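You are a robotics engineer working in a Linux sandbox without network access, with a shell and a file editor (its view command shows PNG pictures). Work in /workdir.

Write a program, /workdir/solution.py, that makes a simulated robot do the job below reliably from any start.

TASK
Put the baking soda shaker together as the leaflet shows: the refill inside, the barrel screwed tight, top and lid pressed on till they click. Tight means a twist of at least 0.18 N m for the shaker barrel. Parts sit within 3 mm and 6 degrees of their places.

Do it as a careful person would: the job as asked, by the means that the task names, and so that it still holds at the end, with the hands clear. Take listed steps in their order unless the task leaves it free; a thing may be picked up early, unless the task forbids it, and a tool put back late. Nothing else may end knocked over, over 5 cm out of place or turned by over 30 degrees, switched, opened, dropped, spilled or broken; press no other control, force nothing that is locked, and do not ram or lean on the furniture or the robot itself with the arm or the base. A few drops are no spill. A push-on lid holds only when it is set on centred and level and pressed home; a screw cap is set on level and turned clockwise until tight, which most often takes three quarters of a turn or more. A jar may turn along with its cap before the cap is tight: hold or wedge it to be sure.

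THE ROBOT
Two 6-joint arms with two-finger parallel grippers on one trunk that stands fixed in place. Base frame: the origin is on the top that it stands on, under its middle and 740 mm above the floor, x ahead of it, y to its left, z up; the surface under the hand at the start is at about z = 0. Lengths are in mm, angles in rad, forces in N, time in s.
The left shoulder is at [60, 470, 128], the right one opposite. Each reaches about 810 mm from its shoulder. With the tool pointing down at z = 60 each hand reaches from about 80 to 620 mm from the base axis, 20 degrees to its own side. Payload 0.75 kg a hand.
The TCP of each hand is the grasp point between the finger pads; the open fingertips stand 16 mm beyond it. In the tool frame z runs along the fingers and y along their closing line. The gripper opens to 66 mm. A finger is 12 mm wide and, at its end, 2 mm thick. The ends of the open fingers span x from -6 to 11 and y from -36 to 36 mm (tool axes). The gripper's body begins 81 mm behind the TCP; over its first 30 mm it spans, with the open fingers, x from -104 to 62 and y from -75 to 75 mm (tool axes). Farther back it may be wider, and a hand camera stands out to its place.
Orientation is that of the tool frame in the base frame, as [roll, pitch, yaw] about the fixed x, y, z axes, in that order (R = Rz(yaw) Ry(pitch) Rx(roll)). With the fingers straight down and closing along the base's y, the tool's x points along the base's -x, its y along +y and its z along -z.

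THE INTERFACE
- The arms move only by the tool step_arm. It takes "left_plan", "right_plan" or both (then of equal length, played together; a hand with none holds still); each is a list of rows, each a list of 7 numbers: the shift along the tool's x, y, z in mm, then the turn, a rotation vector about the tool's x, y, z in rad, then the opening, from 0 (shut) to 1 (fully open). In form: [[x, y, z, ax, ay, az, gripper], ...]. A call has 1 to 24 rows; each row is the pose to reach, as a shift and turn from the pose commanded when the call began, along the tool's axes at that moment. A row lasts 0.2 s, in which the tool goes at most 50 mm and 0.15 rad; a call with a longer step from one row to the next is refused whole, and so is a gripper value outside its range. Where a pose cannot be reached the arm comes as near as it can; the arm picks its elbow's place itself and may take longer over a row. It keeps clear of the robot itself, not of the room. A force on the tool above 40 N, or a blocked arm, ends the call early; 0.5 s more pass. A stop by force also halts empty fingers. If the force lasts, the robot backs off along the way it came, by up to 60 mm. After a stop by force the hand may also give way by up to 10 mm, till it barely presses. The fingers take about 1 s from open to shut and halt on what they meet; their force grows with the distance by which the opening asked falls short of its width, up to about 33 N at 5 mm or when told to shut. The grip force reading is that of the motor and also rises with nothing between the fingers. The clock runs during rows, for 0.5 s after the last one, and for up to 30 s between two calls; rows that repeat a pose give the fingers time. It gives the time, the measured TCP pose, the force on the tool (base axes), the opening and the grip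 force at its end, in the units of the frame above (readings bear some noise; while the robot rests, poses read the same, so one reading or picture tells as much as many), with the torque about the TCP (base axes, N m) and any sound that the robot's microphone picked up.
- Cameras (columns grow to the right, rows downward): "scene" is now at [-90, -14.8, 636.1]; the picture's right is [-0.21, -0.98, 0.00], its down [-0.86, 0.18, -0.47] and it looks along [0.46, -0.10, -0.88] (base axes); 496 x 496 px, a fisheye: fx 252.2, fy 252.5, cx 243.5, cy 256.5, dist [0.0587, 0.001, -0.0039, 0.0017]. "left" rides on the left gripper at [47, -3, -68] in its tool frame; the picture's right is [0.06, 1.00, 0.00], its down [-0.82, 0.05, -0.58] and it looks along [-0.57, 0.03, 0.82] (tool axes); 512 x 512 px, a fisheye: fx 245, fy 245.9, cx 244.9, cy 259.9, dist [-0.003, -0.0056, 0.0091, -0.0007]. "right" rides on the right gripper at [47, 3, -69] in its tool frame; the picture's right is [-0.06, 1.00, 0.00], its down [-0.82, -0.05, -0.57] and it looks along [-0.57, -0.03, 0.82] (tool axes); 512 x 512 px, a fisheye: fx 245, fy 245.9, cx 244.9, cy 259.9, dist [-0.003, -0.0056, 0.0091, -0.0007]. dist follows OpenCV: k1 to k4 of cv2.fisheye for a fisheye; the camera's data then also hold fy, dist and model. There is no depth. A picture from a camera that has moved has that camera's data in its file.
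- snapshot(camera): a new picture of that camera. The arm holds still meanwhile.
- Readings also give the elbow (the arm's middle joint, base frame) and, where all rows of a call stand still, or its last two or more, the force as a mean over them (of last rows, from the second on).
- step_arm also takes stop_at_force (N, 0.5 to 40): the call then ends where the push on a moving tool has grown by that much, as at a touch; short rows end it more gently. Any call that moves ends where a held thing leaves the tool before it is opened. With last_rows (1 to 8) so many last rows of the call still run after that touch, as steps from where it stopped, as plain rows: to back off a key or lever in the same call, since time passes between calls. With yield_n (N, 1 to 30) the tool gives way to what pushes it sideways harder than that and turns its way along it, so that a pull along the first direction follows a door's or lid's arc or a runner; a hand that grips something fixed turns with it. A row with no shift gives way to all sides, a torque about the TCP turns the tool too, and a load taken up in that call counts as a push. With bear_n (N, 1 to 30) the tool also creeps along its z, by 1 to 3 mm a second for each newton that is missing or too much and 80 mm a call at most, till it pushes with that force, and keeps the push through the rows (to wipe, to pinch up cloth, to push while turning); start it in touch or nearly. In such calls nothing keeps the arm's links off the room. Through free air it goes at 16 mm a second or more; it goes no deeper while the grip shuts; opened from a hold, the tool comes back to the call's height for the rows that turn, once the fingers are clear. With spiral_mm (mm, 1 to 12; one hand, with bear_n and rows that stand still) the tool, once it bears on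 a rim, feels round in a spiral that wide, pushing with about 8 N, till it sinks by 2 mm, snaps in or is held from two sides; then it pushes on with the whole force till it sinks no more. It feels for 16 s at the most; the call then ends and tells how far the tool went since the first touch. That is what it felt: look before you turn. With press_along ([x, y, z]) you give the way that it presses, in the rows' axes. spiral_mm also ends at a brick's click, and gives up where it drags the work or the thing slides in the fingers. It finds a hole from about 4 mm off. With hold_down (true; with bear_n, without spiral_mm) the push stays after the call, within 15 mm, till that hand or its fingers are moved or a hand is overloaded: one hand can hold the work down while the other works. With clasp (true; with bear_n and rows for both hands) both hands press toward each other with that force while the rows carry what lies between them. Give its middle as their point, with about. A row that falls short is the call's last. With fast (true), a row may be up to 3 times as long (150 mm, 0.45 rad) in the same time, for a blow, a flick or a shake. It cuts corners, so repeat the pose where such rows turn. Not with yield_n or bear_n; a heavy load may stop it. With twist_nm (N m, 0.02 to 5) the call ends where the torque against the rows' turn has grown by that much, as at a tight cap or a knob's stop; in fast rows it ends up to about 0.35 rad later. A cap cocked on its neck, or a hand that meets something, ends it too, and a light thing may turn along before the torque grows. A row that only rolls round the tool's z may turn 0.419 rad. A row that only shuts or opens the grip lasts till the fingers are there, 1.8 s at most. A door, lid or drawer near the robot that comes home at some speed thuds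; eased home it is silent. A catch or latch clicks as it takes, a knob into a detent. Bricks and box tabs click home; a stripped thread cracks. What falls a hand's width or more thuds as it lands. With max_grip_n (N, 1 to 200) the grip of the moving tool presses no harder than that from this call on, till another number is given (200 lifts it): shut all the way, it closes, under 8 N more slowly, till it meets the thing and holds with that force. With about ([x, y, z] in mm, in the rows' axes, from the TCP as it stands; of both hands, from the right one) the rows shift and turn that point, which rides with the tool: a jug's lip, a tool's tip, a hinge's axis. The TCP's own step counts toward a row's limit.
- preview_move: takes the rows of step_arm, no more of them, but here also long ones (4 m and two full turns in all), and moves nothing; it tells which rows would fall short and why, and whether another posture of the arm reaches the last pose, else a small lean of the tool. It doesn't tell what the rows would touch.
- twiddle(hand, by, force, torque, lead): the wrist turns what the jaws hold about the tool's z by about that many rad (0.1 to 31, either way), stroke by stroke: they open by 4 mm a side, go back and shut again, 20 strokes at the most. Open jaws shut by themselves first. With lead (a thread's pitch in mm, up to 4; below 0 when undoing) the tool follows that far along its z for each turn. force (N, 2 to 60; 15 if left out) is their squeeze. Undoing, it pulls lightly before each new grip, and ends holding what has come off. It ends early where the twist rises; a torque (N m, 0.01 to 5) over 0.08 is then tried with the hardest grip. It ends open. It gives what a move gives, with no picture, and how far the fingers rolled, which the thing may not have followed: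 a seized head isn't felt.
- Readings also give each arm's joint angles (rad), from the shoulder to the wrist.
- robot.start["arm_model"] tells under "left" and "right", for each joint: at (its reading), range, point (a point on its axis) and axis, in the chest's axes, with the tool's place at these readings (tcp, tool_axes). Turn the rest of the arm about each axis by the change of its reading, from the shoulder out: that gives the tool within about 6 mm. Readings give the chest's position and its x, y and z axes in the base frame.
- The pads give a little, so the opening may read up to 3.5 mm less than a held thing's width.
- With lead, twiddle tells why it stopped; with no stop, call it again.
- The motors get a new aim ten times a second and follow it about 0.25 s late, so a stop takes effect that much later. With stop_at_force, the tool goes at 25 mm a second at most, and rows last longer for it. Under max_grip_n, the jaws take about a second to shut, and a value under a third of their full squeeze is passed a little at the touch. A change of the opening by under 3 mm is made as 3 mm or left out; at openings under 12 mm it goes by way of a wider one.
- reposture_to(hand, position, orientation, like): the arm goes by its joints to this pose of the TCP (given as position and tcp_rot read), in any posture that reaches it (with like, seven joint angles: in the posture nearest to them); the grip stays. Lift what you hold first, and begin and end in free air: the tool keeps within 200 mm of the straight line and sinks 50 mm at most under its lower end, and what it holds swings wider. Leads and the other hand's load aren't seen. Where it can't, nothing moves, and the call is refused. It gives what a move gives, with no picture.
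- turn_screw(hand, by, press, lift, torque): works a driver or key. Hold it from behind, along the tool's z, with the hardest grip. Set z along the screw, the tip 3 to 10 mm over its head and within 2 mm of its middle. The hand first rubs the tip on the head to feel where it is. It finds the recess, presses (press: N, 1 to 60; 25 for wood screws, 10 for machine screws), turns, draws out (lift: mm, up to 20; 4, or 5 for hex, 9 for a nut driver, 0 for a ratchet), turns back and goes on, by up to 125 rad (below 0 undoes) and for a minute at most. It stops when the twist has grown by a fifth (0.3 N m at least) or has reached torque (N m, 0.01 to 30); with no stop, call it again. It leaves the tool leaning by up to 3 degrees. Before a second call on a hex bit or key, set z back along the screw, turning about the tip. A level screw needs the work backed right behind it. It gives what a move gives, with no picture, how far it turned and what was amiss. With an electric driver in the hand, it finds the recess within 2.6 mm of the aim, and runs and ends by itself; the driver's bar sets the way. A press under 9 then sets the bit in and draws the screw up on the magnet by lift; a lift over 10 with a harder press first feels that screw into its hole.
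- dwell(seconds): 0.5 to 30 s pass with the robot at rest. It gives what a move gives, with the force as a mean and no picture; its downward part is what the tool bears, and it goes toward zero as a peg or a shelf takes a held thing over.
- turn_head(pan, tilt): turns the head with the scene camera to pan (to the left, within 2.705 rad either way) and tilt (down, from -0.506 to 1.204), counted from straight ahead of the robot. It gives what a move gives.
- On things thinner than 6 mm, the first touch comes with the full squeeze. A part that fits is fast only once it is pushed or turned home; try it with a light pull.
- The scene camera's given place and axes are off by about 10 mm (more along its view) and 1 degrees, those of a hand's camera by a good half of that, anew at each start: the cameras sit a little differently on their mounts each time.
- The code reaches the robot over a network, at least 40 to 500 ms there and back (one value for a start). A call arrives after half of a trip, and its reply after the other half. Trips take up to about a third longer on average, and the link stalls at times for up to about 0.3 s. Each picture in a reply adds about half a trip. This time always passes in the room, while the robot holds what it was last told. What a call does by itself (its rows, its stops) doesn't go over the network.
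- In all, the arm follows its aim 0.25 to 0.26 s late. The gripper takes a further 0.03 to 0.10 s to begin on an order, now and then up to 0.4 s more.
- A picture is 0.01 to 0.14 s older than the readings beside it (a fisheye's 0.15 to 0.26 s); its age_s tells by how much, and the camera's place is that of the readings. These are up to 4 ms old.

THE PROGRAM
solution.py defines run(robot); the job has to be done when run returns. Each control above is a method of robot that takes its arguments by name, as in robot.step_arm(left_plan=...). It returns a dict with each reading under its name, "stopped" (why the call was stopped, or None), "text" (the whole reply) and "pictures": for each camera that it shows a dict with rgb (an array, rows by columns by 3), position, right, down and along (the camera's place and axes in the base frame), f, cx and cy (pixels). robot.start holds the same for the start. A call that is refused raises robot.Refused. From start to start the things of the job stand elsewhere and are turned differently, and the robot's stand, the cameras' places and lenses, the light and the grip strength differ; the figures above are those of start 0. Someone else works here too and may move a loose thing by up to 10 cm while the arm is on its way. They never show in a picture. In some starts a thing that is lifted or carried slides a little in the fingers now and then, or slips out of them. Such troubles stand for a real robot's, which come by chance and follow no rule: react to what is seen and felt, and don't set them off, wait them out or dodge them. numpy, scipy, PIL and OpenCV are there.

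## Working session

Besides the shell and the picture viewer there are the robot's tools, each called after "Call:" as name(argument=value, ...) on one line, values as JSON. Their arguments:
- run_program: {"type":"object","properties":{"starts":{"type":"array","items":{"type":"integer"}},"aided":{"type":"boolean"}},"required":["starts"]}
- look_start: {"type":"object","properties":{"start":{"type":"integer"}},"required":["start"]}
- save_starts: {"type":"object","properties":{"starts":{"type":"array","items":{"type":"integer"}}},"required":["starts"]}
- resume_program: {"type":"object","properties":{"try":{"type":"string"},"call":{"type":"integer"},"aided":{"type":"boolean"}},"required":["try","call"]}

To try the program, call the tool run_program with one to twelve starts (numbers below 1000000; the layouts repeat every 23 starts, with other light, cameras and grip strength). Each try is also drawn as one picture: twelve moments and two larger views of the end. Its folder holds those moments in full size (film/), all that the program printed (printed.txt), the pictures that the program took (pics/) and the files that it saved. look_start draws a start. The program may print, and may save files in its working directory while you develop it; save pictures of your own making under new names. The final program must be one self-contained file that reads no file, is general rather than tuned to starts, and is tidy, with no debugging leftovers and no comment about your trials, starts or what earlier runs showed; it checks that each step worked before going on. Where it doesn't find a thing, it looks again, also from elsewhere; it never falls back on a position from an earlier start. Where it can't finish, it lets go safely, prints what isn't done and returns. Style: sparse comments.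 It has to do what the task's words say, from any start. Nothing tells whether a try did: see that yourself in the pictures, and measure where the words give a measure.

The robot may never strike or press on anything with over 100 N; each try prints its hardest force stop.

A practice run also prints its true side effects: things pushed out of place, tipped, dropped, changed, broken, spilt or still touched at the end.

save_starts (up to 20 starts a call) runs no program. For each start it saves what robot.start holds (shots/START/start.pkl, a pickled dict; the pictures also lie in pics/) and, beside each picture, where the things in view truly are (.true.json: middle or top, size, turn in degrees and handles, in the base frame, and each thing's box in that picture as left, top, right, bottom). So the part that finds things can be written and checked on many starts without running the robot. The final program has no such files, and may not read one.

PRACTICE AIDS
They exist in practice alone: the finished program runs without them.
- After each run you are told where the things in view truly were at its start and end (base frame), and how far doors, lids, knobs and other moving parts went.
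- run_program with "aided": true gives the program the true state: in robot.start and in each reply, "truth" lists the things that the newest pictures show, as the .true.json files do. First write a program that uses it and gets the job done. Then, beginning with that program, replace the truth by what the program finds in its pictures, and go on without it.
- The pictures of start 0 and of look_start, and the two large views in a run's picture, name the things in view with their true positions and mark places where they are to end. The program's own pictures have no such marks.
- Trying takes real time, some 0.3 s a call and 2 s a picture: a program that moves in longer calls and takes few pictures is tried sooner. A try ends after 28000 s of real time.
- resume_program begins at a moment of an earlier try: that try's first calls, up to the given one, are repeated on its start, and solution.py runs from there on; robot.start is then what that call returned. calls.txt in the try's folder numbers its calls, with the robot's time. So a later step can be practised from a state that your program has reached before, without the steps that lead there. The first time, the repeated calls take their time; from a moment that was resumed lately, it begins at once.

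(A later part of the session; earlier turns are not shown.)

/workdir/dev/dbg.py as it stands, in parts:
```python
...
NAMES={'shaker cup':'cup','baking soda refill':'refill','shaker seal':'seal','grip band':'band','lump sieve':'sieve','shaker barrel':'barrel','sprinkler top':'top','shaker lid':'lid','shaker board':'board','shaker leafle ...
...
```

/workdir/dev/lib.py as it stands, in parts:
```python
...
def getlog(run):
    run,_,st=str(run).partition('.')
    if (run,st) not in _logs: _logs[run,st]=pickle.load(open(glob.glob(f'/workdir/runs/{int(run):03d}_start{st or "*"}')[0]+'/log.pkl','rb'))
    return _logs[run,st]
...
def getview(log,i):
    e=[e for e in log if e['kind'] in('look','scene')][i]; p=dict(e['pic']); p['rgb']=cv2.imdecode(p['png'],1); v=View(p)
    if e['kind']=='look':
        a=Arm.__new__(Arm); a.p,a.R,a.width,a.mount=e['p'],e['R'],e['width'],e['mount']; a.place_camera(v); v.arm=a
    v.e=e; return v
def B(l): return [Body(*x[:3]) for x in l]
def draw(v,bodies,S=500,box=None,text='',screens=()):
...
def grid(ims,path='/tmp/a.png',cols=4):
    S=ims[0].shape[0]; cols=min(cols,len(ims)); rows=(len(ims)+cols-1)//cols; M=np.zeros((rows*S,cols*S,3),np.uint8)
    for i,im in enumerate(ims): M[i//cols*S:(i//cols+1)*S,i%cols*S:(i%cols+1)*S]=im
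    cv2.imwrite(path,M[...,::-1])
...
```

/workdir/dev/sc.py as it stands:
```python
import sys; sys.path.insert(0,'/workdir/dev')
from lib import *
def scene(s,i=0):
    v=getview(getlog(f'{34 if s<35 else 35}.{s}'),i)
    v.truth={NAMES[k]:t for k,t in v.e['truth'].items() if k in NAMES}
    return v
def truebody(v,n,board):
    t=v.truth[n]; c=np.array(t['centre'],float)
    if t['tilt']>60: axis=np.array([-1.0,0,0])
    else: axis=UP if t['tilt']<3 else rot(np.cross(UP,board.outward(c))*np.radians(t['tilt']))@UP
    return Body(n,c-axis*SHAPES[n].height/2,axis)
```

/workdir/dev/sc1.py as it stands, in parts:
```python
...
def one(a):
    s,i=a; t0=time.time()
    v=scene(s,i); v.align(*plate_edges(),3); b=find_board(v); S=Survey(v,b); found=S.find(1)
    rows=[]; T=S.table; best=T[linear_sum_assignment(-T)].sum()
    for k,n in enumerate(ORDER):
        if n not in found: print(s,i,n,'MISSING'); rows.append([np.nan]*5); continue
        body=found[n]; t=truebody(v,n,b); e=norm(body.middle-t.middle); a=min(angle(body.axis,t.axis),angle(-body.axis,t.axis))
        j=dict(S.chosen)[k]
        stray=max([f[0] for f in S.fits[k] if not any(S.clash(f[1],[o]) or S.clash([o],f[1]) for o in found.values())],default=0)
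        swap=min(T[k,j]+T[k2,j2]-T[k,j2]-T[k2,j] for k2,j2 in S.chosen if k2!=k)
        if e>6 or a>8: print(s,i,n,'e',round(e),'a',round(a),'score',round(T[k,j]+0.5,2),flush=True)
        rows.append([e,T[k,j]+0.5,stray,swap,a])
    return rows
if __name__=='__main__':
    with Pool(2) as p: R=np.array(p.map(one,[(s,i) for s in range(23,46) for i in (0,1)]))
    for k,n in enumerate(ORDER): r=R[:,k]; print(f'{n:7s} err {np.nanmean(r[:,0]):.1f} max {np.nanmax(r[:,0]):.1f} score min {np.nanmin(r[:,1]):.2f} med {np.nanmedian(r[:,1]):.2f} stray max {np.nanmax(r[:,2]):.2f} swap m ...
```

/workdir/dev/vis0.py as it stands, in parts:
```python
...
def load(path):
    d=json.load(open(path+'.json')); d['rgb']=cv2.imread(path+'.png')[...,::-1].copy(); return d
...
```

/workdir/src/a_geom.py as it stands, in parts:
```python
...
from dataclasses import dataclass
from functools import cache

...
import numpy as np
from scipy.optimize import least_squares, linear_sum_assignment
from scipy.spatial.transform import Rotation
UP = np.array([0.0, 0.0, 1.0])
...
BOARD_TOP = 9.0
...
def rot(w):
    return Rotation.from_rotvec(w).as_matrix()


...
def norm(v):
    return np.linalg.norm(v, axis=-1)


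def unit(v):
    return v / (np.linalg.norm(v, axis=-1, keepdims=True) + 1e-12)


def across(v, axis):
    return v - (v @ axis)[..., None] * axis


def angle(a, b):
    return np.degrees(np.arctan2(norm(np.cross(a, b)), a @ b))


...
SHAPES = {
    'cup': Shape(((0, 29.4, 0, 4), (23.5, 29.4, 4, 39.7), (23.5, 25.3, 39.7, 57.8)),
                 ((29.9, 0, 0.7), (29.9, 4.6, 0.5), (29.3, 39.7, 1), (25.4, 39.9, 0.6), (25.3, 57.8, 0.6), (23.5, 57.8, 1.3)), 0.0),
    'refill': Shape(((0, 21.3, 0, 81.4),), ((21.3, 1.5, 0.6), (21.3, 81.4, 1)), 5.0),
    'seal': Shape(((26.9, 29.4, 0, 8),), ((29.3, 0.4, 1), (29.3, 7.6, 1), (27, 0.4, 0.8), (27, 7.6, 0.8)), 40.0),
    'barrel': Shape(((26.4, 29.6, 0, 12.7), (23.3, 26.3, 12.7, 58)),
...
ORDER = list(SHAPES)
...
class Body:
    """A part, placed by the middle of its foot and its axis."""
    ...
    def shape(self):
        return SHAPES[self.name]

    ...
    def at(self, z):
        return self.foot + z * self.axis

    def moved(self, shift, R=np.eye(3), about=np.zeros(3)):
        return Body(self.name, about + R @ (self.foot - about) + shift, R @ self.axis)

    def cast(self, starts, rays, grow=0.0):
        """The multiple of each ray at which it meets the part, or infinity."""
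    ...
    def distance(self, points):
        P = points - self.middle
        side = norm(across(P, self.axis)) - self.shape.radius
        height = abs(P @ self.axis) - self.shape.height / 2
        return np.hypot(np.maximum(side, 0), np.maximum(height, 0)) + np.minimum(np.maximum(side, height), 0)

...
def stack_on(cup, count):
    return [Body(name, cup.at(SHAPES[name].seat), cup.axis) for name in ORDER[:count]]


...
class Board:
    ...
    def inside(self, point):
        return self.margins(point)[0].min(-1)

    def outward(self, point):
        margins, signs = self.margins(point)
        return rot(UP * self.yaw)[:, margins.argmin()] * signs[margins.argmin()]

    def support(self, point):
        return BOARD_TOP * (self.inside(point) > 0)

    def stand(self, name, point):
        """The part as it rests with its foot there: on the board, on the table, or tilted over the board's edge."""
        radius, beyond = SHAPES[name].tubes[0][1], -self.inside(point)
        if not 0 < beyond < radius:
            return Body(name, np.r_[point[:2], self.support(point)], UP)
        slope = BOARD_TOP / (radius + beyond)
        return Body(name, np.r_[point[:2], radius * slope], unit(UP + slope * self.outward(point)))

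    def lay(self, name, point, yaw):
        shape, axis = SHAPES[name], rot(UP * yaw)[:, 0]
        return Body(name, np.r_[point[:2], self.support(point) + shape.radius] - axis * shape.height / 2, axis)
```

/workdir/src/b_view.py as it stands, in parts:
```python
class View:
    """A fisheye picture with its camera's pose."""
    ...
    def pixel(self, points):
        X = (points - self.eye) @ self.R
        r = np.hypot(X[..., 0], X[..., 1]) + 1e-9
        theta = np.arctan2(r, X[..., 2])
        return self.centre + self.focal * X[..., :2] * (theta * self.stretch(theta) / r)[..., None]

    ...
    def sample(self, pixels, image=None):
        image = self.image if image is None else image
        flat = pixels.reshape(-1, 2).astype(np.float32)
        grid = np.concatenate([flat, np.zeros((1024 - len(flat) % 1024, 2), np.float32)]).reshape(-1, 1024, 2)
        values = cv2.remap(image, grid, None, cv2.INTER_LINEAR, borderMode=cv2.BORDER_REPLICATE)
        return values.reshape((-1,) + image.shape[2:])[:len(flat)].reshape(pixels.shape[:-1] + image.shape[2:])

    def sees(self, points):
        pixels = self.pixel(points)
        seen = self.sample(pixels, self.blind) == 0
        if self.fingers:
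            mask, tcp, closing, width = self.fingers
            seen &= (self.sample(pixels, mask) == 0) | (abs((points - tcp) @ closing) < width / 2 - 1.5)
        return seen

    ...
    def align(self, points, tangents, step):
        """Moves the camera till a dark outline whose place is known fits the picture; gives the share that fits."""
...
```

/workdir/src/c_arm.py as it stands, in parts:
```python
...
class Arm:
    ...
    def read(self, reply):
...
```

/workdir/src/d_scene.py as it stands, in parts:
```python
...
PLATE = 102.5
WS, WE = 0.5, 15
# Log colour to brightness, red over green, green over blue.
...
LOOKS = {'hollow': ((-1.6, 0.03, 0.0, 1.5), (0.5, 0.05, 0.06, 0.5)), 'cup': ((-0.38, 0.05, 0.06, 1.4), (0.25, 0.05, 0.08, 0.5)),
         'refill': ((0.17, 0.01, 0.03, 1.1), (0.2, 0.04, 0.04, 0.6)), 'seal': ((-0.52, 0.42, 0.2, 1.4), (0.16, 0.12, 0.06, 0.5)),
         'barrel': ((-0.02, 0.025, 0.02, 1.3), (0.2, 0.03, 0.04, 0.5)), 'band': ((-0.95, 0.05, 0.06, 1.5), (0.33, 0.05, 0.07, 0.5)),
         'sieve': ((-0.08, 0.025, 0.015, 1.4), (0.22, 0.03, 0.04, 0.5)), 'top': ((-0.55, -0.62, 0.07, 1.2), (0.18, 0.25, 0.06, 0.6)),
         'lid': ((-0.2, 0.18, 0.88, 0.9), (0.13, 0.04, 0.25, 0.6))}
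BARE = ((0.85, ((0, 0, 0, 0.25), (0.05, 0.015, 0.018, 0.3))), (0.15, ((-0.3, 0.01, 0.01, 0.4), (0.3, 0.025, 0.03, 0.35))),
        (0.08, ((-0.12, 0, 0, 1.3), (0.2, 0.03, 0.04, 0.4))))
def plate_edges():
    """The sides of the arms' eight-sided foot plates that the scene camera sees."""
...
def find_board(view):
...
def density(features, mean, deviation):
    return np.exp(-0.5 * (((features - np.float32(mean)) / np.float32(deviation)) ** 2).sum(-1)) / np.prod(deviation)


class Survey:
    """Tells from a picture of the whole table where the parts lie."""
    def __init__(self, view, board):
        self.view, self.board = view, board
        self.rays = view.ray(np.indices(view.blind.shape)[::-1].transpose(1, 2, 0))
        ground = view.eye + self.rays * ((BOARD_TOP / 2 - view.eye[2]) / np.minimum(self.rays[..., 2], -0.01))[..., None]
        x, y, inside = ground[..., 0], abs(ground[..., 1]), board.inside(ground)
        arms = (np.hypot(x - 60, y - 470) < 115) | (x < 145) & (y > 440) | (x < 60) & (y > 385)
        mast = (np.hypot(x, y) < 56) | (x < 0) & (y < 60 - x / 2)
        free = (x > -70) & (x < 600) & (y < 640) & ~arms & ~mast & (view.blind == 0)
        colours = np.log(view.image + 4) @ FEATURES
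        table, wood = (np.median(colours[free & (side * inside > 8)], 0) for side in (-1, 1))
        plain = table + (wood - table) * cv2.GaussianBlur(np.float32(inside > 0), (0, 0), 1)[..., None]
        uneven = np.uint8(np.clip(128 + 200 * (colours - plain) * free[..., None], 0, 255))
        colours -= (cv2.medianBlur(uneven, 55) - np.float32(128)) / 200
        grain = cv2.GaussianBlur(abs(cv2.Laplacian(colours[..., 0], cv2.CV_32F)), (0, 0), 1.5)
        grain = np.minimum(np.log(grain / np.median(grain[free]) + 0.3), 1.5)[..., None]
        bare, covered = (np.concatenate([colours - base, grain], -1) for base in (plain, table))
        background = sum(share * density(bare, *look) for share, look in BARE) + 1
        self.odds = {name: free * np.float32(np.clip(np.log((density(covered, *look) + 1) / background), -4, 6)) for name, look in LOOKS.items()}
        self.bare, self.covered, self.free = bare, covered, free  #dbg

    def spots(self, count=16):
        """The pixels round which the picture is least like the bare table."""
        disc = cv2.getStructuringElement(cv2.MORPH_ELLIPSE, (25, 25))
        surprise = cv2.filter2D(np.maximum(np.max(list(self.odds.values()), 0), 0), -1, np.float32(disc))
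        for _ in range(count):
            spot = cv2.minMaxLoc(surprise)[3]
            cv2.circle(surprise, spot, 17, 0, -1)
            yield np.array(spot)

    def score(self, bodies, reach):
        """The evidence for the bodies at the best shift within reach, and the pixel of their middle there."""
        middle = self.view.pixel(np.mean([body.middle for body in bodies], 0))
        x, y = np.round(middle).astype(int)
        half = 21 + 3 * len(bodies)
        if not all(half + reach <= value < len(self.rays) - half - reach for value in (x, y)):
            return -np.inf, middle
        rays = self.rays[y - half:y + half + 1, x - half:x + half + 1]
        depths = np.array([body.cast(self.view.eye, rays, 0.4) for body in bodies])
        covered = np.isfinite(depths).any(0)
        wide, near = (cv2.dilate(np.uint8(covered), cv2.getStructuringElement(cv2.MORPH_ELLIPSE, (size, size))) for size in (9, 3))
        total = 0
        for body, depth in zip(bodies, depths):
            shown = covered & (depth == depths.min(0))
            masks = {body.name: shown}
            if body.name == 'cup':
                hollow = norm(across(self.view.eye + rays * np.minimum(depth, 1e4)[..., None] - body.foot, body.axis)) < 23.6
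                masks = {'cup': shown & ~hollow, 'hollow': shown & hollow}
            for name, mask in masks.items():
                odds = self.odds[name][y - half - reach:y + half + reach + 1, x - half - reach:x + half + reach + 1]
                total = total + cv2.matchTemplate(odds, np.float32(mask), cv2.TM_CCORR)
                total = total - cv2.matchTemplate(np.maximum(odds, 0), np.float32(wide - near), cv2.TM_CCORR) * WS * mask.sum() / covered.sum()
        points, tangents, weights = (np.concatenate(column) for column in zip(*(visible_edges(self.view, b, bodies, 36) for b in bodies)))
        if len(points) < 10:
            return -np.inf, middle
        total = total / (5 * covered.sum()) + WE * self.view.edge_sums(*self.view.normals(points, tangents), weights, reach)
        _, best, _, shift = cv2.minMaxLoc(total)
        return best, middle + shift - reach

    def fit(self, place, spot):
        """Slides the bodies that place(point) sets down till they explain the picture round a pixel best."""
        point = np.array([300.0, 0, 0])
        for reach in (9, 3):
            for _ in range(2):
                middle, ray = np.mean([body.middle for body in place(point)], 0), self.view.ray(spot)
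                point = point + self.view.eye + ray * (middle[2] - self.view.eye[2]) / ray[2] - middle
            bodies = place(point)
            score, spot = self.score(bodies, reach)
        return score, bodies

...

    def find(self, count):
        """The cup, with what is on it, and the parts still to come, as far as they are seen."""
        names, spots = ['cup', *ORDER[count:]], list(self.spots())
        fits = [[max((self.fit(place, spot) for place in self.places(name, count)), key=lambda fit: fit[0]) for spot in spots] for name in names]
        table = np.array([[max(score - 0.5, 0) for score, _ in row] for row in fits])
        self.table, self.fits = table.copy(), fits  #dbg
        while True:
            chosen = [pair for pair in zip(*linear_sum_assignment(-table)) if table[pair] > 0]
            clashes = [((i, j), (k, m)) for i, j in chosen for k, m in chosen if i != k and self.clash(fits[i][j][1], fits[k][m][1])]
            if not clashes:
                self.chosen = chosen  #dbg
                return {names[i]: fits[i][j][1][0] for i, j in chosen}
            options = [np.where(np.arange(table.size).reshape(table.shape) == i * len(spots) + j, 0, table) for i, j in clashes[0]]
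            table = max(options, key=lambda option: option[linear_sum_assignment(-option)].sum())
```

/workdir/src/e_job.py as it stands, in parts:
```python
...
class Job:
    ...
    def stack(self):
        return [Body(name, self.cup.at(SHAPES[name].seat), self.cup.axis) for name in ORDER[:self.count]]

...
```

View /tmp/a.png

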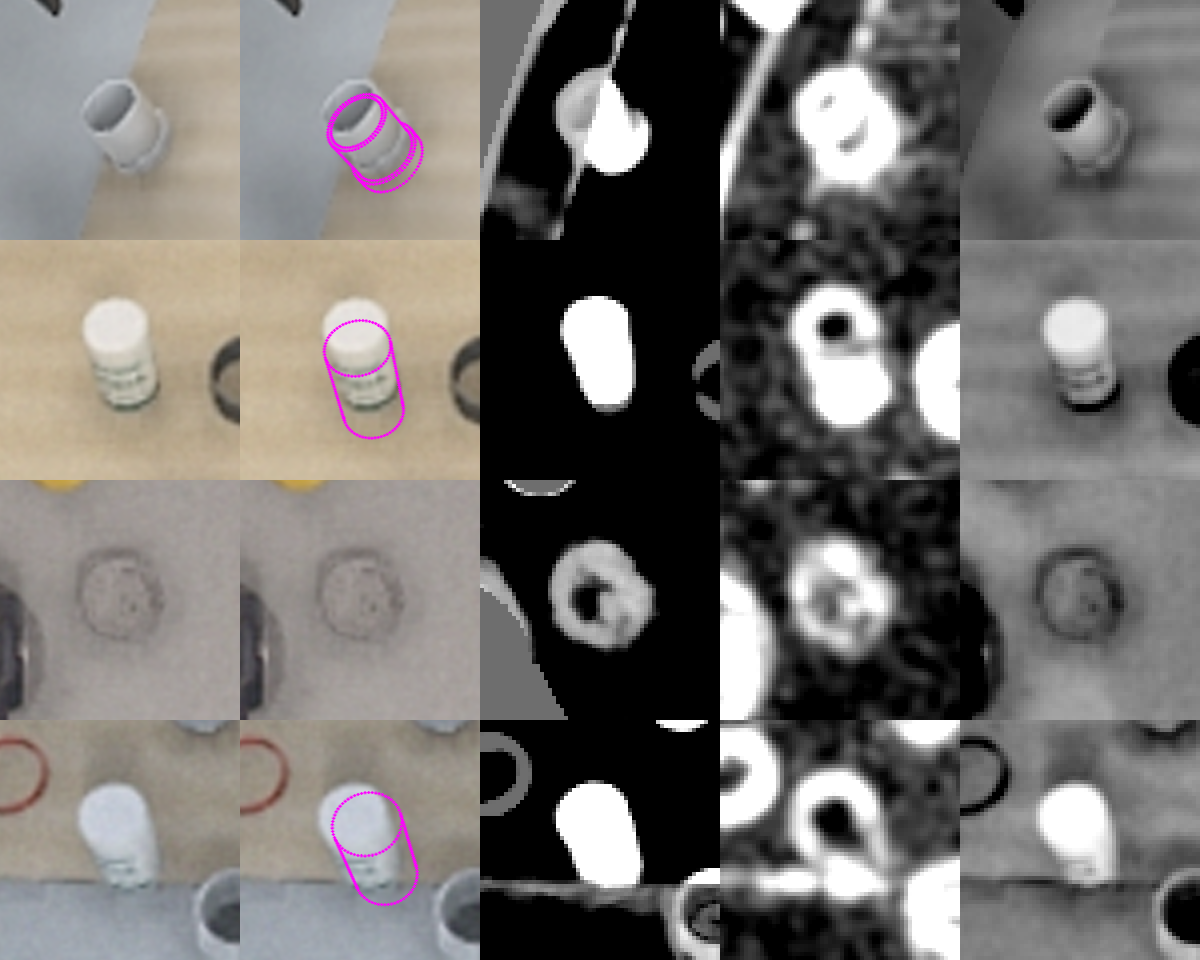

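```bash
cd /workdir && python3 - <<'E'
p='src/a_geom.py'; s=open(p).read()
a=s.index("    def stand(self"); b=s.index("    def lay(self")
s=s[:a]+'''    def stand(self, name, point):
        return Body(name, np.r_[point[:2], self.support(point)], UP)

    def lean(self, name, point):
        """The part with its foot there, tilted over the board's edge."""
        radius = SHAPES[name].tubes[0][1]
        slope = BOARD_TOP / (radius + np.clip(-self.inside(point), 0, radius))
        return Body(name, np.r_[point[:2], radius * slope], unit(UP + slope * self.outward(point)))

    def bears(self, body):
        """Whether the part could rest like this, as far as its place is known."""
        radius, tilt = body.shape.tubes[0][1], angle(body.axis, UP)
        off = abs(self.inside(body.foot) + radius / 2) - radius / 2
        return tilt > 60 or (off < 6 if tilt > 5 else off > -6)

'''+s[b:]
open(p,'w').write(s)
p='src/d_scene.py'; s=open(p).read()
a=s.index("    def fit(self"); b=s.index("    def find(self")
s=s[:a]+'''    def fit(self, place, count, spot):
        """Slides the part that place(point) sets down till it explains the picture round a pixel best."""
        point, score = np.array([300.0, 0, 0]), 0
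        for reach in (10, 3, 0):
            for _ in range(2):
                middle, ray = place(point).middle, self.view.ray(spot)
                point = point + self.view.eye + ray * (middle[2] - self.view.eye[2]) / ray[2] - middle
            body = place(point)
            bodies = stack_on(body, count) if body.name == 'cup' else [body]
            if reach:
                score, spot = self.score(bodies, reach)
        return score * self.board.bears(body), bodies

    def places(self, name, count):
        yield partial(self.board.stand, name)
        yield partial(self.board.lean, name)
        if SHAPES[name].height > 25 and (name != 'cup' or count == 1):
            for yaw in np.arange(0, np.pi if name in ('refill', 'band') else 2 * np.pi, np.pi / 8):
                yield partial(self.board.lay, name, yaw=yaw)

    def clash(self, bodies, others):
        sight = bodies[0].middle + np.linspace(0, 140, 15)[:, None] * unit(self.view.eye - bodies[0].middle)
        return any((other.distance(sight) < np.r_[18, np.zeros(14)]).any() for other in others)

'''+s[b:]
s=s.replace("self.fit(place, spot)","self.fit(place, count, spot)").replace("count=16","count=24")
s=s.replace('''        """The evidence for the bodies at the best shift within reach, and the pixel of their middle there."""
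        middle = self.view.pixel(np.mean([body.middle for body in bodies], 0))
        x, y = np.round(middle).astype(int)
        half = 21 + 3 * len(bodies)''','''        """The evidence for the bodies at the best shift within reach, and the pixel of the first one's middle there."""
        middle = self.view.pixel(bodies[0].middle)
        x, y = np.round(middle).astype(int)
        half = 24 if len(bodies) == 1 else 40''').replace("return -np.inf, middle","return 0, middle")
open(p,'w').write(s)
p='src/a_geom.py'; s=open(p).read()
s=s.replace("from functools import cache","from functools import cache, partial")
open(p,'w').write(s)
E
time OMP_NUM_THREADS=1 python3 dev/sc1.py
```

```text
23 0 lid e 5 a 11 score 2.09
23 1 lid e 6 a 11 score 2.08
27 0 refill e 8 a 0 score 1.58
27 1 refill e 22 a 90 score 1.5
28 0 refill e 214 a 78 score 1.24
28 0 sieve e 235 a 13 score 0.78
28 1 top e 9 a 15 score 1.81
29 0 sieve e 18 a 0 score 1.16
32 0 refill e 312 a 0 score 0.82
32 0 sieve e 350 a 0 score 1.74
29 1 sieve e 17 a 0 score 1.2
30 0 barrel e 301 a 10 score 1.16
30 0 sieve e 325 a 18 score 1.8
30 1 barrel e 298 a 10 score 1.23
30 1 sieve e 323 a 18 score 1.75
31 1 refill e 445 a 0 score 0.74
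31 1 sieve e 411 a 0 score 1.69
35 1 refill e 10 a 0 score 0.92
38 1 barrel e 5 a 9 score 1.31
40 0 sieve e 555 a 15 score 0.83
37 1 band e 21 a 90 score 1.55
40 1 refill e 316 a 0 score 1.03
40 1 barrel e 320 a 0 score 1.19
41 0 top e 18 a 90 score 1.78
43 0 top e 17 a 90 score 1.77
cup     err 1.7 max 4.2 score min 1.13 med 1.51 stray max 0.74 swap min 0.33
refill  err 30.7 max 445.3 score min 0.74 med 1.77 stray max 0.81 swap min -0.58
seal    err 1.9 max 4.2 score min 1.33 med 2.02 stray max 0.70 swap min 1.29
barrel  err 22.0 max 320.4 score min 1.10 med 1.58 stray max 0.79 swap min -0.58
band    err 2.0 max 21.2 score min 1.33 med 1.72 stray max 0.84 swap min 0.82
sieve   err 50.3 max 554.5 score min 0.78 med 1.59 stray max 1.09 swap min -0.40
top     err 2.4 max 18.4 score min 1.73 med 1.87 stray max 0.89 swap min 1.26
lid     err 1.7 max 5.6 score min 1.93 med 2.10 stray max 0.70 swap min 1.26
real	3m41.666s
user	7m3.642s
sys	0m0.970s
```

```bash
cd /workdir && cat > /tmp/s6.py <<'E'
import sys; sys.path.insert(0,'/workdir/dev')
from sc import *
ims=[]
for s in (28,40):
    v=scene(int(s)); v.align(*plate_edges(),3); b=find_board(v); S=Survey(v,b)
    m=np.uint8(np.clip(100+25*np.max(list(S.odds.values()),0),0,255))[...,None].repeat(3,2).copy()
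    for k,p in enumerate(S.spots()): cv2.putText(m,str(k),(int(p[0])-4,int(p[1])+3),0,0.3,(0,0,255))
    ims.append(cv2.resize(m[120:350,40:460],None,fx=2,fy=2,interpolation=0))
    n='refill' if s==28 else 'sieve'
    px=v.pixel(np.array(v.truth[n]['centre'],float))
    print([round(float(S.fit(pl,1,px)[0]),2) for pl in S.places(n,1)])
cv2.imwrite('/tmp/a.png',np.vstack(ims))
E
python3 /tmp/s6.py
```

```text
[0.64, 0.0, 0.91, 0.59, 0.31, 0.25, 0.26, 0.23, 0.42, 0.73]
[0.73, 0.0]
```

View /tmp/a.png

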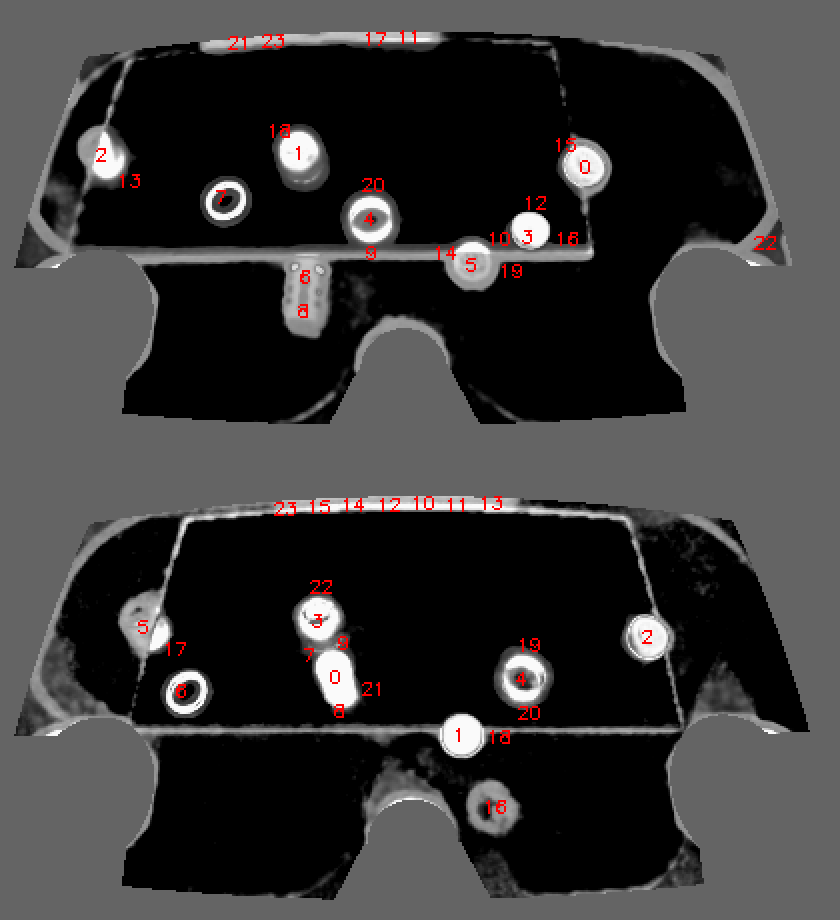

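```bash
cd /workdir && python3 - <<'E'
p='src/d_scene.py'; s=open(p).read()
s=s.replace("-4, 6))","-3, 3))").replace("(5 * covered.sum())","(3 * covered.sum())").replace("x < 600","x < 555")
a=s.index("    def spots(self"); b=s.index("    def score(self")
s=s[:a]+'''    def spots(self):
        """The pixels round which the picture is least like the bare table."""
        surprise = cv2.GaussianBlur(np.maximum(np.max(list(self.odds.values()), 0), 0), (0, 0), 6)
        rows, columns = np.nonzero((surprise == cv2.dilate(surprise, np.ones((9, 9), np.uint8))) & (surprise > 0.35))
        return np.column_stack([columns, rows])[np.argsort(-surprise[rows, columns])[:20]]

'''+s[b:]
a=s.index("            chosen = [pair")
s=s[:a]+'''            chosen = [pair for pair in zip(*linear_sum_assignment(-table)) if table[pair] > 0]
            clashes = [(a, b) for a in chosen for b in chosen if a != b and self.clash(fits[a[0]][a[1]][1], fits[b[0]][b[1]][1])]
            if not clashes:
                self.chosen = chosen  #dbg
                return {names[i]: fits[i][j][1][0] for i, j in chosen}
            table[min(clashes[0], key=lambda pair: (names[pair[0]] != 'sieve', table[pair]))] = 0
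'''
s=s.replace("return score * self.board.bears(body), bodies","return (score - 0.12 * (body.axis[2] < 0.5)) * self.board.bears(body), bodies")
s=s.replace("list(self.spots())","self.spots()")
open(p,'w').write(s)
E
time OMP_NUM_THREADS=1 python3 dev/sc1.py
```

```text
23 1 lid e 6 a 11 score 1.94
26 0 seal MISSING
26 1 seal MISSING
28 1 top e 9 a 15 score 1.78
29 0 seal MISSING
29 0 sieve e 18 a 0 score 1.29
29 1 seal MISSING
29 1 sieve e 17 a 0 score 1.32
38 1 barrel e 5 a 9 score 1.49
40 0 sieve e 9 a 0 score 0.85
41 0 seal MISSING
41 1 seal MISSING
42 0 seal MISSING
42 1 seal MISSING
cup     err 1.7 max 4.2 score min 1.08 med 1.46 stray max 0.51 swap min 0.18
refill  err 2.0 max 4.5 score min 1.03 med 1.67 stray max 0.49 swap min 0.17
seal    err 1.9 max 5.3 score min 1.57 med 1.85 stray max 0.49 swap min 1.36
barrel  err 2.2 max 5.9 score min 1.32 med 1.63 stray max 0.51 swap min 0.18
band    err 1.5 max 3.1 score min 1.33 med 1.63 stray max 0.68 swap min 0.64
sieve   err 3.0 max 18.2 score min 0.85 med 1.45 stray max 0.70 swap min 0.17
top     err 1.7 max 8.6 score min 1.68 med 1.80 stray max 0.54 swap min 1.43
lid     err 1.5 max 5.6 score min 1.86 med 1.99 stray max 0.48 swap min 1.44
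real	2m21.593s
user	4m32.793s
sys	0m0.990s
```

```bash
cd /workdir && python3 - <<'E'
p='src/a_geom.py'; s=open(p).read()
s=s.replace("return BOARD_TOP * (self.inside(point) > 0)","return BOARD_TOP * (self.inside(point) > -10)")
open(p,'w').write(s)
p='src/d_scene.py'; s=open(p).read()
s=s.replace("surprise > 0.35","surprise > 0.2").replace("for reach in (10, 3, 0)","for reach in (12, 3, 0)")
open(p,'w').write(s)
E
sed -i 's/for s in range(23,46) for i in (0,1)/for s in (map(int,sys.argv[1:]) if sys.argv[1:] else range(23,46)) for i in (0,1)/' dev/sc1.py
time OMP_NUM_THREADS=1 python3 dev/sc1.py 26 29 41 42 40 28
```

```text
29 0 seal MISSING
29 0 sieve e 8 a 0 score 1.29
26 0 seal e 606 a 9 score 0.51
29 1 seal MISSING
41 0 seal MISSING
41 1 seal MISSING
40 0 sieve e 9 a 0 score 0.85
26 1 seal MISSING
42 0 seal MISSING
42 1 seal MISSING
28 0 top e 5 a 15 score 1.75
28 1 top e 5 a 15 score 1.75
cup     err 1.8 max 4.2 score min 1.31 med 1.45 stray max 0.53 swap min 0.61
refill  err 2.1 max 4.5 score min 1.03 med 1.64 stray max 0.51 swap min 0.36
seal    err 122.0 max 605.5 score min 0.51 med 1.83 stray max 0.46 swap min 0.94
barrel  err 2.5 max 5.9 score min 1.36 med 1.61 stray max 0.53 swap min 0.40
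band    err 1.2 max 3.0 score min 1.57 med 1.66 stray max 0.67 swap min 0.82
sieve   err 3.2 max 9.1 score min 0.85 med 1.41 stray max 0.70 swap min 0.36
top     err 2.2 max 5.3 score min 1.68 med 1.76 stray max 0.49 swap min 0.95
lid     err 1.1 max 2.1 score min 1.92 med 2.00 stray max 0.50 swap min 0.94
real	0m44.368s
user	1m27.335s
sys	0m0.369s
```

```bash
cd /workdir && python3 - <<'E'
p='src/d_scene.py'; s=open(p).read()
a=s.index("    def spots(self"); b=s.index("    def score(self")
s=s[:a]+'''    def spots(self, name):
        """The pixels round which the picture looks most like the part."""
        odds = np.max([self.odds[key] for key in (name, 'hollow', 'barrel')], 0) if name == 'cup' else self.odds[name]
        likeness = cv2.GaussianBlur(np.maximum(odds, 0), (0, 0), 6)
        rows, columns = np.nonzero((likeness == cv2.dilate(likeness, np.ones((9, 9), np.uint8))) & (likeness > 0.15))
        return np.column_stack([columns, rows])[np.argsort(-likeness[rows, columns])[:12]]

'''+s[b:]
a=s.index("    def find(self")
s=s[:a]+'''    def find(self, count):
        """The cup, with what is on it, and the parts still to come, as far as they are seen."""
        choices = [(0.0, [])]
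        self.fits = {}  #dbg
        for name in ['cup', *ORDER[count:]]:
            fits = [max((self.fit(place, count, spot) for place in self.places(name, count)), key=lambda fit: fit[0]) for spot in self.spots(name)]
            self.fits[name] = fits  #dbg
            choices += [(total + score - 0.75, taken + [bodies]) for total, taken in choices for score, bodies in fits
                        if score > 0.75 and not any(self.clash(bodies, other) or self.clash(other, bodies) for other in taken)]
            choices = sorted(choices, key=lambda choice: -choice[0])[:60]
        self.choices = choices  #dbg
        return {bodies[0].name: bodies[0] for bodies in choices[0][1]}
'''
open(p,'w').write(s)
p='src/a_geom.py'; s=open(p).read()
s=s.replace("import least_squares, linear_sum_assignment","import least_squares")
open(p,'w').write(s)
p='dev/sc1.py'; s=open(p).read()
s=s.replace("T=S.table; best=T[linear_sum_assignment(-T)].sum()","")
a=s.index("        j=dict"); b=s.index("    return rows")
s=s[:a]+'''        sc=[f[0] for f in S.fits[n] if f[1][0] is body][0]
        stray=max([f[0] for f in S.fits[n] if not any(S.clash(f[1],[o]) or S.clash([o],f[1]) for o in found.values())],default=0)
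        swap=S.choices[0][0]-max([t for t,c in S.choices if not any(x[0].name==n and norm(x[0].middle-body.middle)<30 for x in c)],default=0)
        if e>6 or a>8: print(s,i,n,'e',round(e),'a',round(a),'score',round(sc,2),flush=True)
        rows.append([e,sc,stray,swap,a])
'''+s[b:]
open(p,'w').write(s)
E
time OMP_NUM_THREADS=1 python3 dev/sc1.py
```

```text
23 0 lid e 5 a 11 score 1.96
28 0 top e 5 a 15 score 1.75
28 1 top e 5 a 15 score 1.75
29 0 sieve e 8 a 0 score 1.29
38 1 barrel e 5 a 9 score 1.49
40 0 sieve e 9 a 0 score 0.85
cup     err 1.7 max 4.2 score min 1.08 med 1.46 stray max 0.51 swap min 0.18
refill  err 2.0 max 4.5 score min 1.03 med 1.67 stray max 0.51 swap min 0.09
seal    err 1.9 max 5.3 score min 1.57 med 1.84 stray max 0.00 swap min 0.82
barrel  err 2.2 max 5.9 score min 1.33 med 1.63 stray max 0.53 swap min 0.18
band    err 1.5 max 3.1 score min 1.33 med 1.63 stray max 0.68 swap min 0.58
sieve   err 2.5 max 9.1 score min 0.85 med 1.45 stray max 0.70 swap min 0.09
top     err 1.7 max 5.3 score min 1.68 med 1.80 stray max 0.00 swap min 0.93
lid     err 1.5 max 5.5 score min 1.86 med 1.99 stray max 0.00 swap min 1.11
real	1m30.140s
user	2m51.545s
sys	0m0.973s
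```

```bash
cd /workdir && python3 - <<'E'
p='src/d_scene.py'; s=open(p).read()
a=s.index("        background = sum("); b=s.index("        self.bare, self.covered")
s=s[:a]+'''        likely = {name: density(covered, *look) + 1 for name, look in LOOKS.items()}
        background = sum(share * density(bare, *look) for share, look in BARE) + 0.03 * np.max(list(likely.values()), 0) + 1
        self.odds = {name: free * np.float32(np.clip(np.log(value / background), -3, 3)) for name, value in likely.items()}
'''+s[b:]
open(p,'w').write(s)
p='dev/sc.py'; s=open(p).read()
s=s.replace("def scene(s,i=0):\n","""def scene(s,i=0):
    if s<23:
        v=View(pickle.load(open(f'/workdir/shots/{s}/start.pkl','rb'))['pictures']['scene'])
        v.truth={NAMES[t['name']]:t for t in json.load(open(glob.glob(f'/workdir/shots/{s}/pics/*scene*.true.json')[0]))['things'] if t['name'] in NAMES}
        return v
""")
open(p,'w').write(s)
p='dev/sc1.py'; s=open(p).read()
s=s.replace("else range(23,46)) for i in (0,1)]","else range(46)) for i in ((0,) if s<23 else (0,1))]")
s=s.replace("v.align(*plate_edges(),3); b=find_board(v); S=","sh=v.align(*plate_edges(),3)\n    if sh<0.7: print(s,'align',sh,flush=True)\n    b=find_board(v); S=")
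s=s.replace("        if n not in found: print(s,i,n,'MISSING')","        if n not in found or n not in v.truth: print(s,i,n,'MISSING',n in v.truth,flush=True)")
open(p,'w').write(s)
E
time OMP_NUM_THREADS=1 python3 dev/sc1.py
```

```text
9 0 refill e 312 a 0 score 1.32
9 0 sieve e 350 a 0 score 1.62
0 0 lid e 5 a 11 score 2.0
12 0 refill e 10 a 0 score 0.95
28 1 top e 5 a 15 score 1.72
29 0 sieve e 8 a 0 score 1.23
35 1 refill e 10 a 0 score 0.91
38 1 barrel e 5 a 9 score 1.42
40 0 sieve e 9 a 0 score 0.8
cup     err 1.8 max 4.2 score min 0.94 med 1.35 stray max 0.93 swap min 0.18
refill  err 6.8 max 311.7 score min 0.91 med 1.60 stray max 0.68 swap min 0.01
seal    err 2.0 max 5.3 score min 1.03 med 1.84 stray max 0.00 swap min 0.28
barrel  err 2.1 max 5.9 score min 1.25 med 1.55 stray max 0.56 swap min 0.33
band    err 1.6 max 3.7 score min 1.17 med 1.59 stray max 1.12 swap min 0.38
sieve   err 7.4 max 349.6 score min 0.80 med 1.42 stray max 0.76 swap min 0.01
top     err 1.8 max 4.7 score min 1.65 med 1.77 stray max 0.00 swap min 0.90
lid     err 1.6 max 5.5 score min 1.84 med 1.99 stray max 0.00 swap min 1.09
real	1m58.960s
user	3m47.847s
sys	0m1.600s
```

```bash
cd /workdir && python3 - <<'E'
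p='src/d_scene.py'; s=open(p).read()
s=s.replace("return 0, middle","return 0, 0, middle").replace("return best, middle + shift - reach","return best, covered.sum(), middle + shift - reach")
s=s.replace("score, spot = self.score(bodies, reach)","score, area, spot = self.score(bodies, reach)").replace("point, score = np.array([300.0, 0, 0]), 0","point = np.array([300.0, 0, 0])")
s=s.replace("* self.board.bears(body), bodies","* self.board.bears(body), area, bodies")
s=s.replace("(total + score - 0.75, taken + [bodies]) for total, taken in choices for score, bodies in fits","(total + (score - 0.7) * area, taken + [bodies]) for total, taken in choices for score, area, bodies in fits").replace("score > 0.75","score > 0.7")
s=s.replace("WS, WE = 0.5, 15","WS, WE = 0.8, 15")
open(p,'w').write(s)
p='dev/sc1.py'; s=open(p).read()
s=s.replace("f[1]","f[2]")
open(p,'w').write(s)
E
time OMP_NUM_THREADS=1 python3 dev/sc1.py
```

```text
0 0 lid e 5 a 11 score 1.99
12 0 refill e 10 a 0 score 0.95
28 1 top e 5 a 15 score 1.72
29 0 sieve e 8 a 0 score 1.2
40 0 sieve e 9 a 0 score 0.78
cup     err 1.8 max 4.2 score min 0.94 med 1.35 stray max 0.85 swap min 121.07
refill  err 2.2 max 10.2 score min 0.91 med 1.60 stray max 0.66 swap min 62.41
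seal    err 2.0 max 5.3 score min 1.03 med 1.81 stray max 0.00 swap min 42.35
barrel  err 2.0 max 5.9 score min 1.20 med 1.53 stray max 0.55 swap min 206.42
band    err 1.6 max 3.7 score min 1.16 med 1.57 stray max 1.07 swap min 75.57
sieve   err 2.4 max 9.1 score min 0.78 med 1.41 stray max 0.67 swap min 28.42
top     err 1.8 max 4.7 score min 1.65 med 1.77 stray max 0.00 swap min 283.47
lid     err 1.6 max 5.5 score min 1.82 med 1.99 stray max 0.00 swap min 209.42
real	2m0.586s
user	3m52.053s
sys	0m1.432s
```

```bash
cd /workdir
grep -h calibrated runs/035_*/say.txt | awk '{print $6}' | sort | uniq -c; grep -n "INSPECT seal\|ring \|press" runs/032_start19/say.txt runs/031_start19/say.txt | cut -c1-170 | head -20
cat > /tmp/k1.py <<'E'
import sys; sys.path.insert(0,'/workdir/dev')
from lib import *
ims=[]
for run,i in ((33,7),(33,6),(33,14),(33,33),(33,77)):
    log=getlog(run); v=getview(log,i)
    e=[e for e in log if e['kind']=='fit' and e['index']==i and e['bodies'][0][0]=='cup'][-1]; st=B(e['bodies'])
    c=v.pixel(st[0].at(50 if i<70 else 90)); h=75 if i<70 else 100; box=(int(c[0])-h,int(c[1])-h,2*h)
    ims.append(draw(v,[],300,box))
    L=np.log(v.image+8); k=np.stack([L[...,0]-L[...,1],L[...,1]-L[...,0],L[...,1]-L[...,2]],-1)
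    v.rgb=np.uint8(np.clip((k/1.2),0,1)**(4/3)*255); ims.append(draw(v,[],300,box))
grid(ims[0::2]+ims[1::2],cols=5)
E
python3 /tmp/k1.py
```

```text
     22 True
runs/031_start19/say.txt:34:[180 260s v13] INSPECT seal 0.44 level 40.0 ang 2.8 off 0.86 R(-26,73,85.0 t3) T(222,-10,38 t0 y8)
```

View /tmp/a.png

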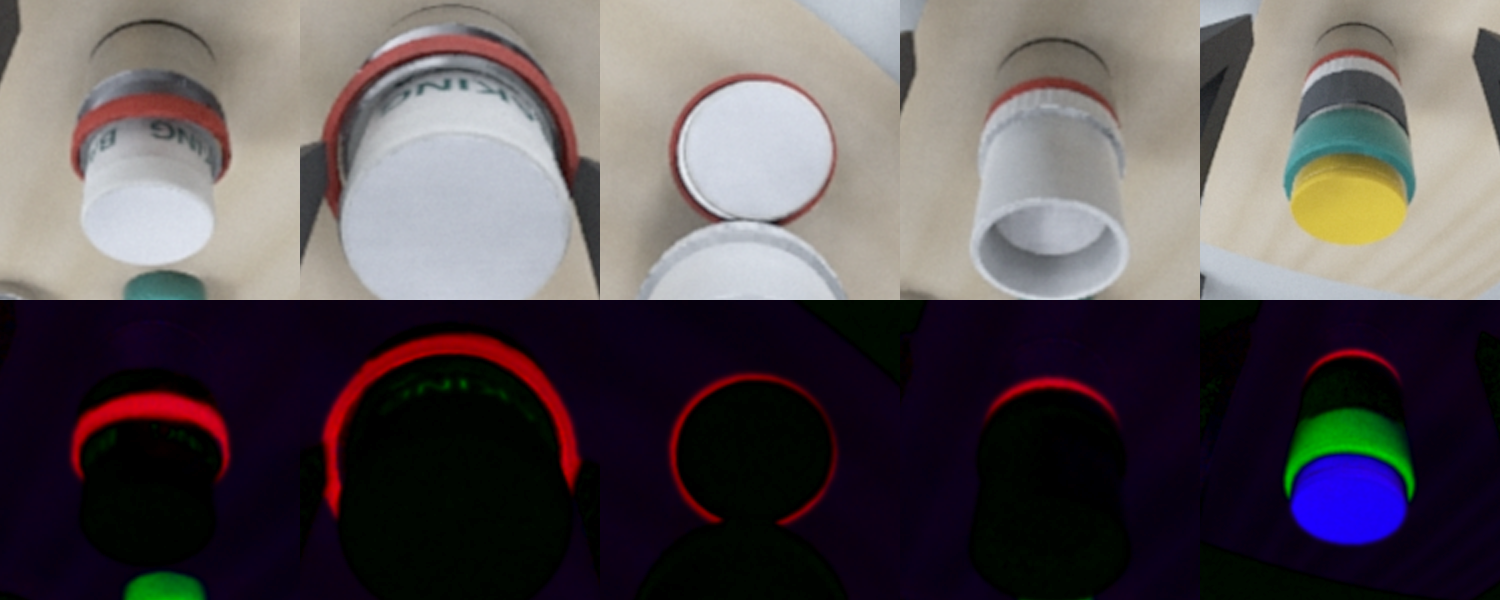

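```bash
cd /workdir && cat >> src/b_view.py <<'E'


# The mix of log red, green and blue that marks a part, and the value from which on it does.
TINTS = {'seal': ((1, -1, 0), 0.45), 'top': ((-1, 1, 0), 0.25), 'lid': ((0, 1, -1), 0.6)}


class Tint:
    """Where a picture has the colour of a part, in the neighbourhood of that part."""

    def __init__(self, view, body, screens=()):
        mix, level = TINTS[body.name]
        turns = np.linspace(-1, 1, 110) * (body.shape.radius + 18) / norm(body.middle - view.eye)
        sight = unit(body.middle - view.eye)
        u = unit(np.cross(sight, view.R[:, 1]))
        rays = (sight + turns[:, None, None] * u + turns[:, None] * np.cross(sight, u)).reshape(-1, 3)
        self.eye, self.rays = view.eye, rays[view.sees(view.eye + 1000 * rays)]
        self.values = np.clip((np.log(view.sample(view.pixel(self.eye + self.rays)) + 8) @ mix - level) / 0.15, -1, 1)
        self.depths = np.min([np.full(len(self.rays), 1e4)] + [other.cast(self.eye, self.rays) for other in screens], 0)

    def under(self, body):
        return self.values[body.cast(self.eye, self.rays) < self.depths]

    def share(self, body):
        values = self.under(body)
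        return (values > 0).sum() / (len(values) + 10)

    def fit(self, guesses):
        body = max(guesses, key=lambda guess: self.under(guess).sum())
        steps = np.vstack([np.eye(5), -np.eye(5)]) * [0.5, 0.5, 1, 0.03, 0.03]
        for size in (2, 2, 1, 1, 1, 1, 0.5, 0.5, 0.5, 0.5):
            options = [body.moved(step[:3], rot([*step[3:], 0]), body.middle) for step in size * steps]
            body = max([body, *options], key=lambda option: self.under(option).sum())
        return body
E
cat > /tmp/k2.py <<'E'
import sys,time; sys.path.insert(0,'/workdir/dev')
from lib import *
for run,i in ((33,7),(33,6),(33,14),(33,15),(33,33),(33,47),(31,13)):
    log=getlog(run); v=getview(log,i)
    e=[e for e in log if e['kind']=='fit' and e['index']==i and e['bodies'][0][0]=='cup'][-1]; st=B(e['bodies'])
    others=[b for b in st if b.name!='seal']+B(e['screens']); cup=st[0]; t0=time.time()
    T=Tint(v,Body('seal',cup.at(48),cup.axis),others)
    leans=[np.zeros(3)]+[0.2*rot(UP*t)[:,0] for t in np.arange(8)*np.pi/4]
    g=[Body('seal',cup.at(z+4)-4*rot(w)@cup.axis,rot(w)@cup.axis) for z in range(40,60,2) for w in leans]
    b=T.fit(g)
    print(run,i,'level %.1f'%((b.middle-cup.foot)@cup.axis-4),'tilt',np.degrees((b.axis-cup.axis)[:2]),'off',across(b.middle-cup.foot,cup.axis),'share %.2f'%T.share(b),len(T.under(b)),'%.1fs'%(time.time()-t0))
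for run in (33,31):
  log=getlog(run)
  for e in log:
    if e['kind']=='fit' and e['bodies'][0][0] in TINTS:
        v=getview(log,e['index']); b=B(e['bodies'])[0]; T=Tint(v,b,B(e['screens'])); print(b.name[:1],'%.2f'%T.share(b),end=' ')
E
python3 /tmp/k2.py
```

```text
33 7 level 48.0 tilt [  6.4 -10.6] off [-0.2  0.2  0. ] share 0.86 803 0.1s
33 6 level 57.0 tilt [0.  2.6] off [-0.5 -0.5  0. ] share 0.83 463 0.1s
33 14 level 43.0 tilt [-1.7  8. ] off [ 0. -0.  0.] share 0.57 354 0.1s
33 15 level 47.5 tilt [-2.6 -1.7] off [ 0.5 -0.  -0. ] share 0.75 220 0.1s
33 33 level 39.0 tilt [1.7 0. ] off [ 0.  0. -0.] share 0.74 286 0.1s
33 47 level 38.0 tilt [2.5 8. ] off [ 0.  0. -0.] share 0.76 290 0.1s
31 13 level 47.0 tilt [  0.  -16.4] off [-0. -0. -0.] share 0.48 797 0.1s
s 0.86 s 0.85 s 0.83 s 0.80 s 0.89 s 0.87 s 0.44 t 0.97 t 0.96 t 0.94 t 0.93 t 0.93 t 0.93 t 0.93 t 0.93 t 0.93 t 0.93 t 0.96 l 0.92 l 0.92 l 0.93 l 0.93 l 0.93 l 0.94 l 0.95 l 0.94 l 0.95 l 0.94 s 0.89 s 0.89 s 0.87 s 0.88 s 0.88 s 0.85 s 0.86 s 0.85 s 0.84 s 0.82 s 0.88 s 0.85 s 0.18 
```

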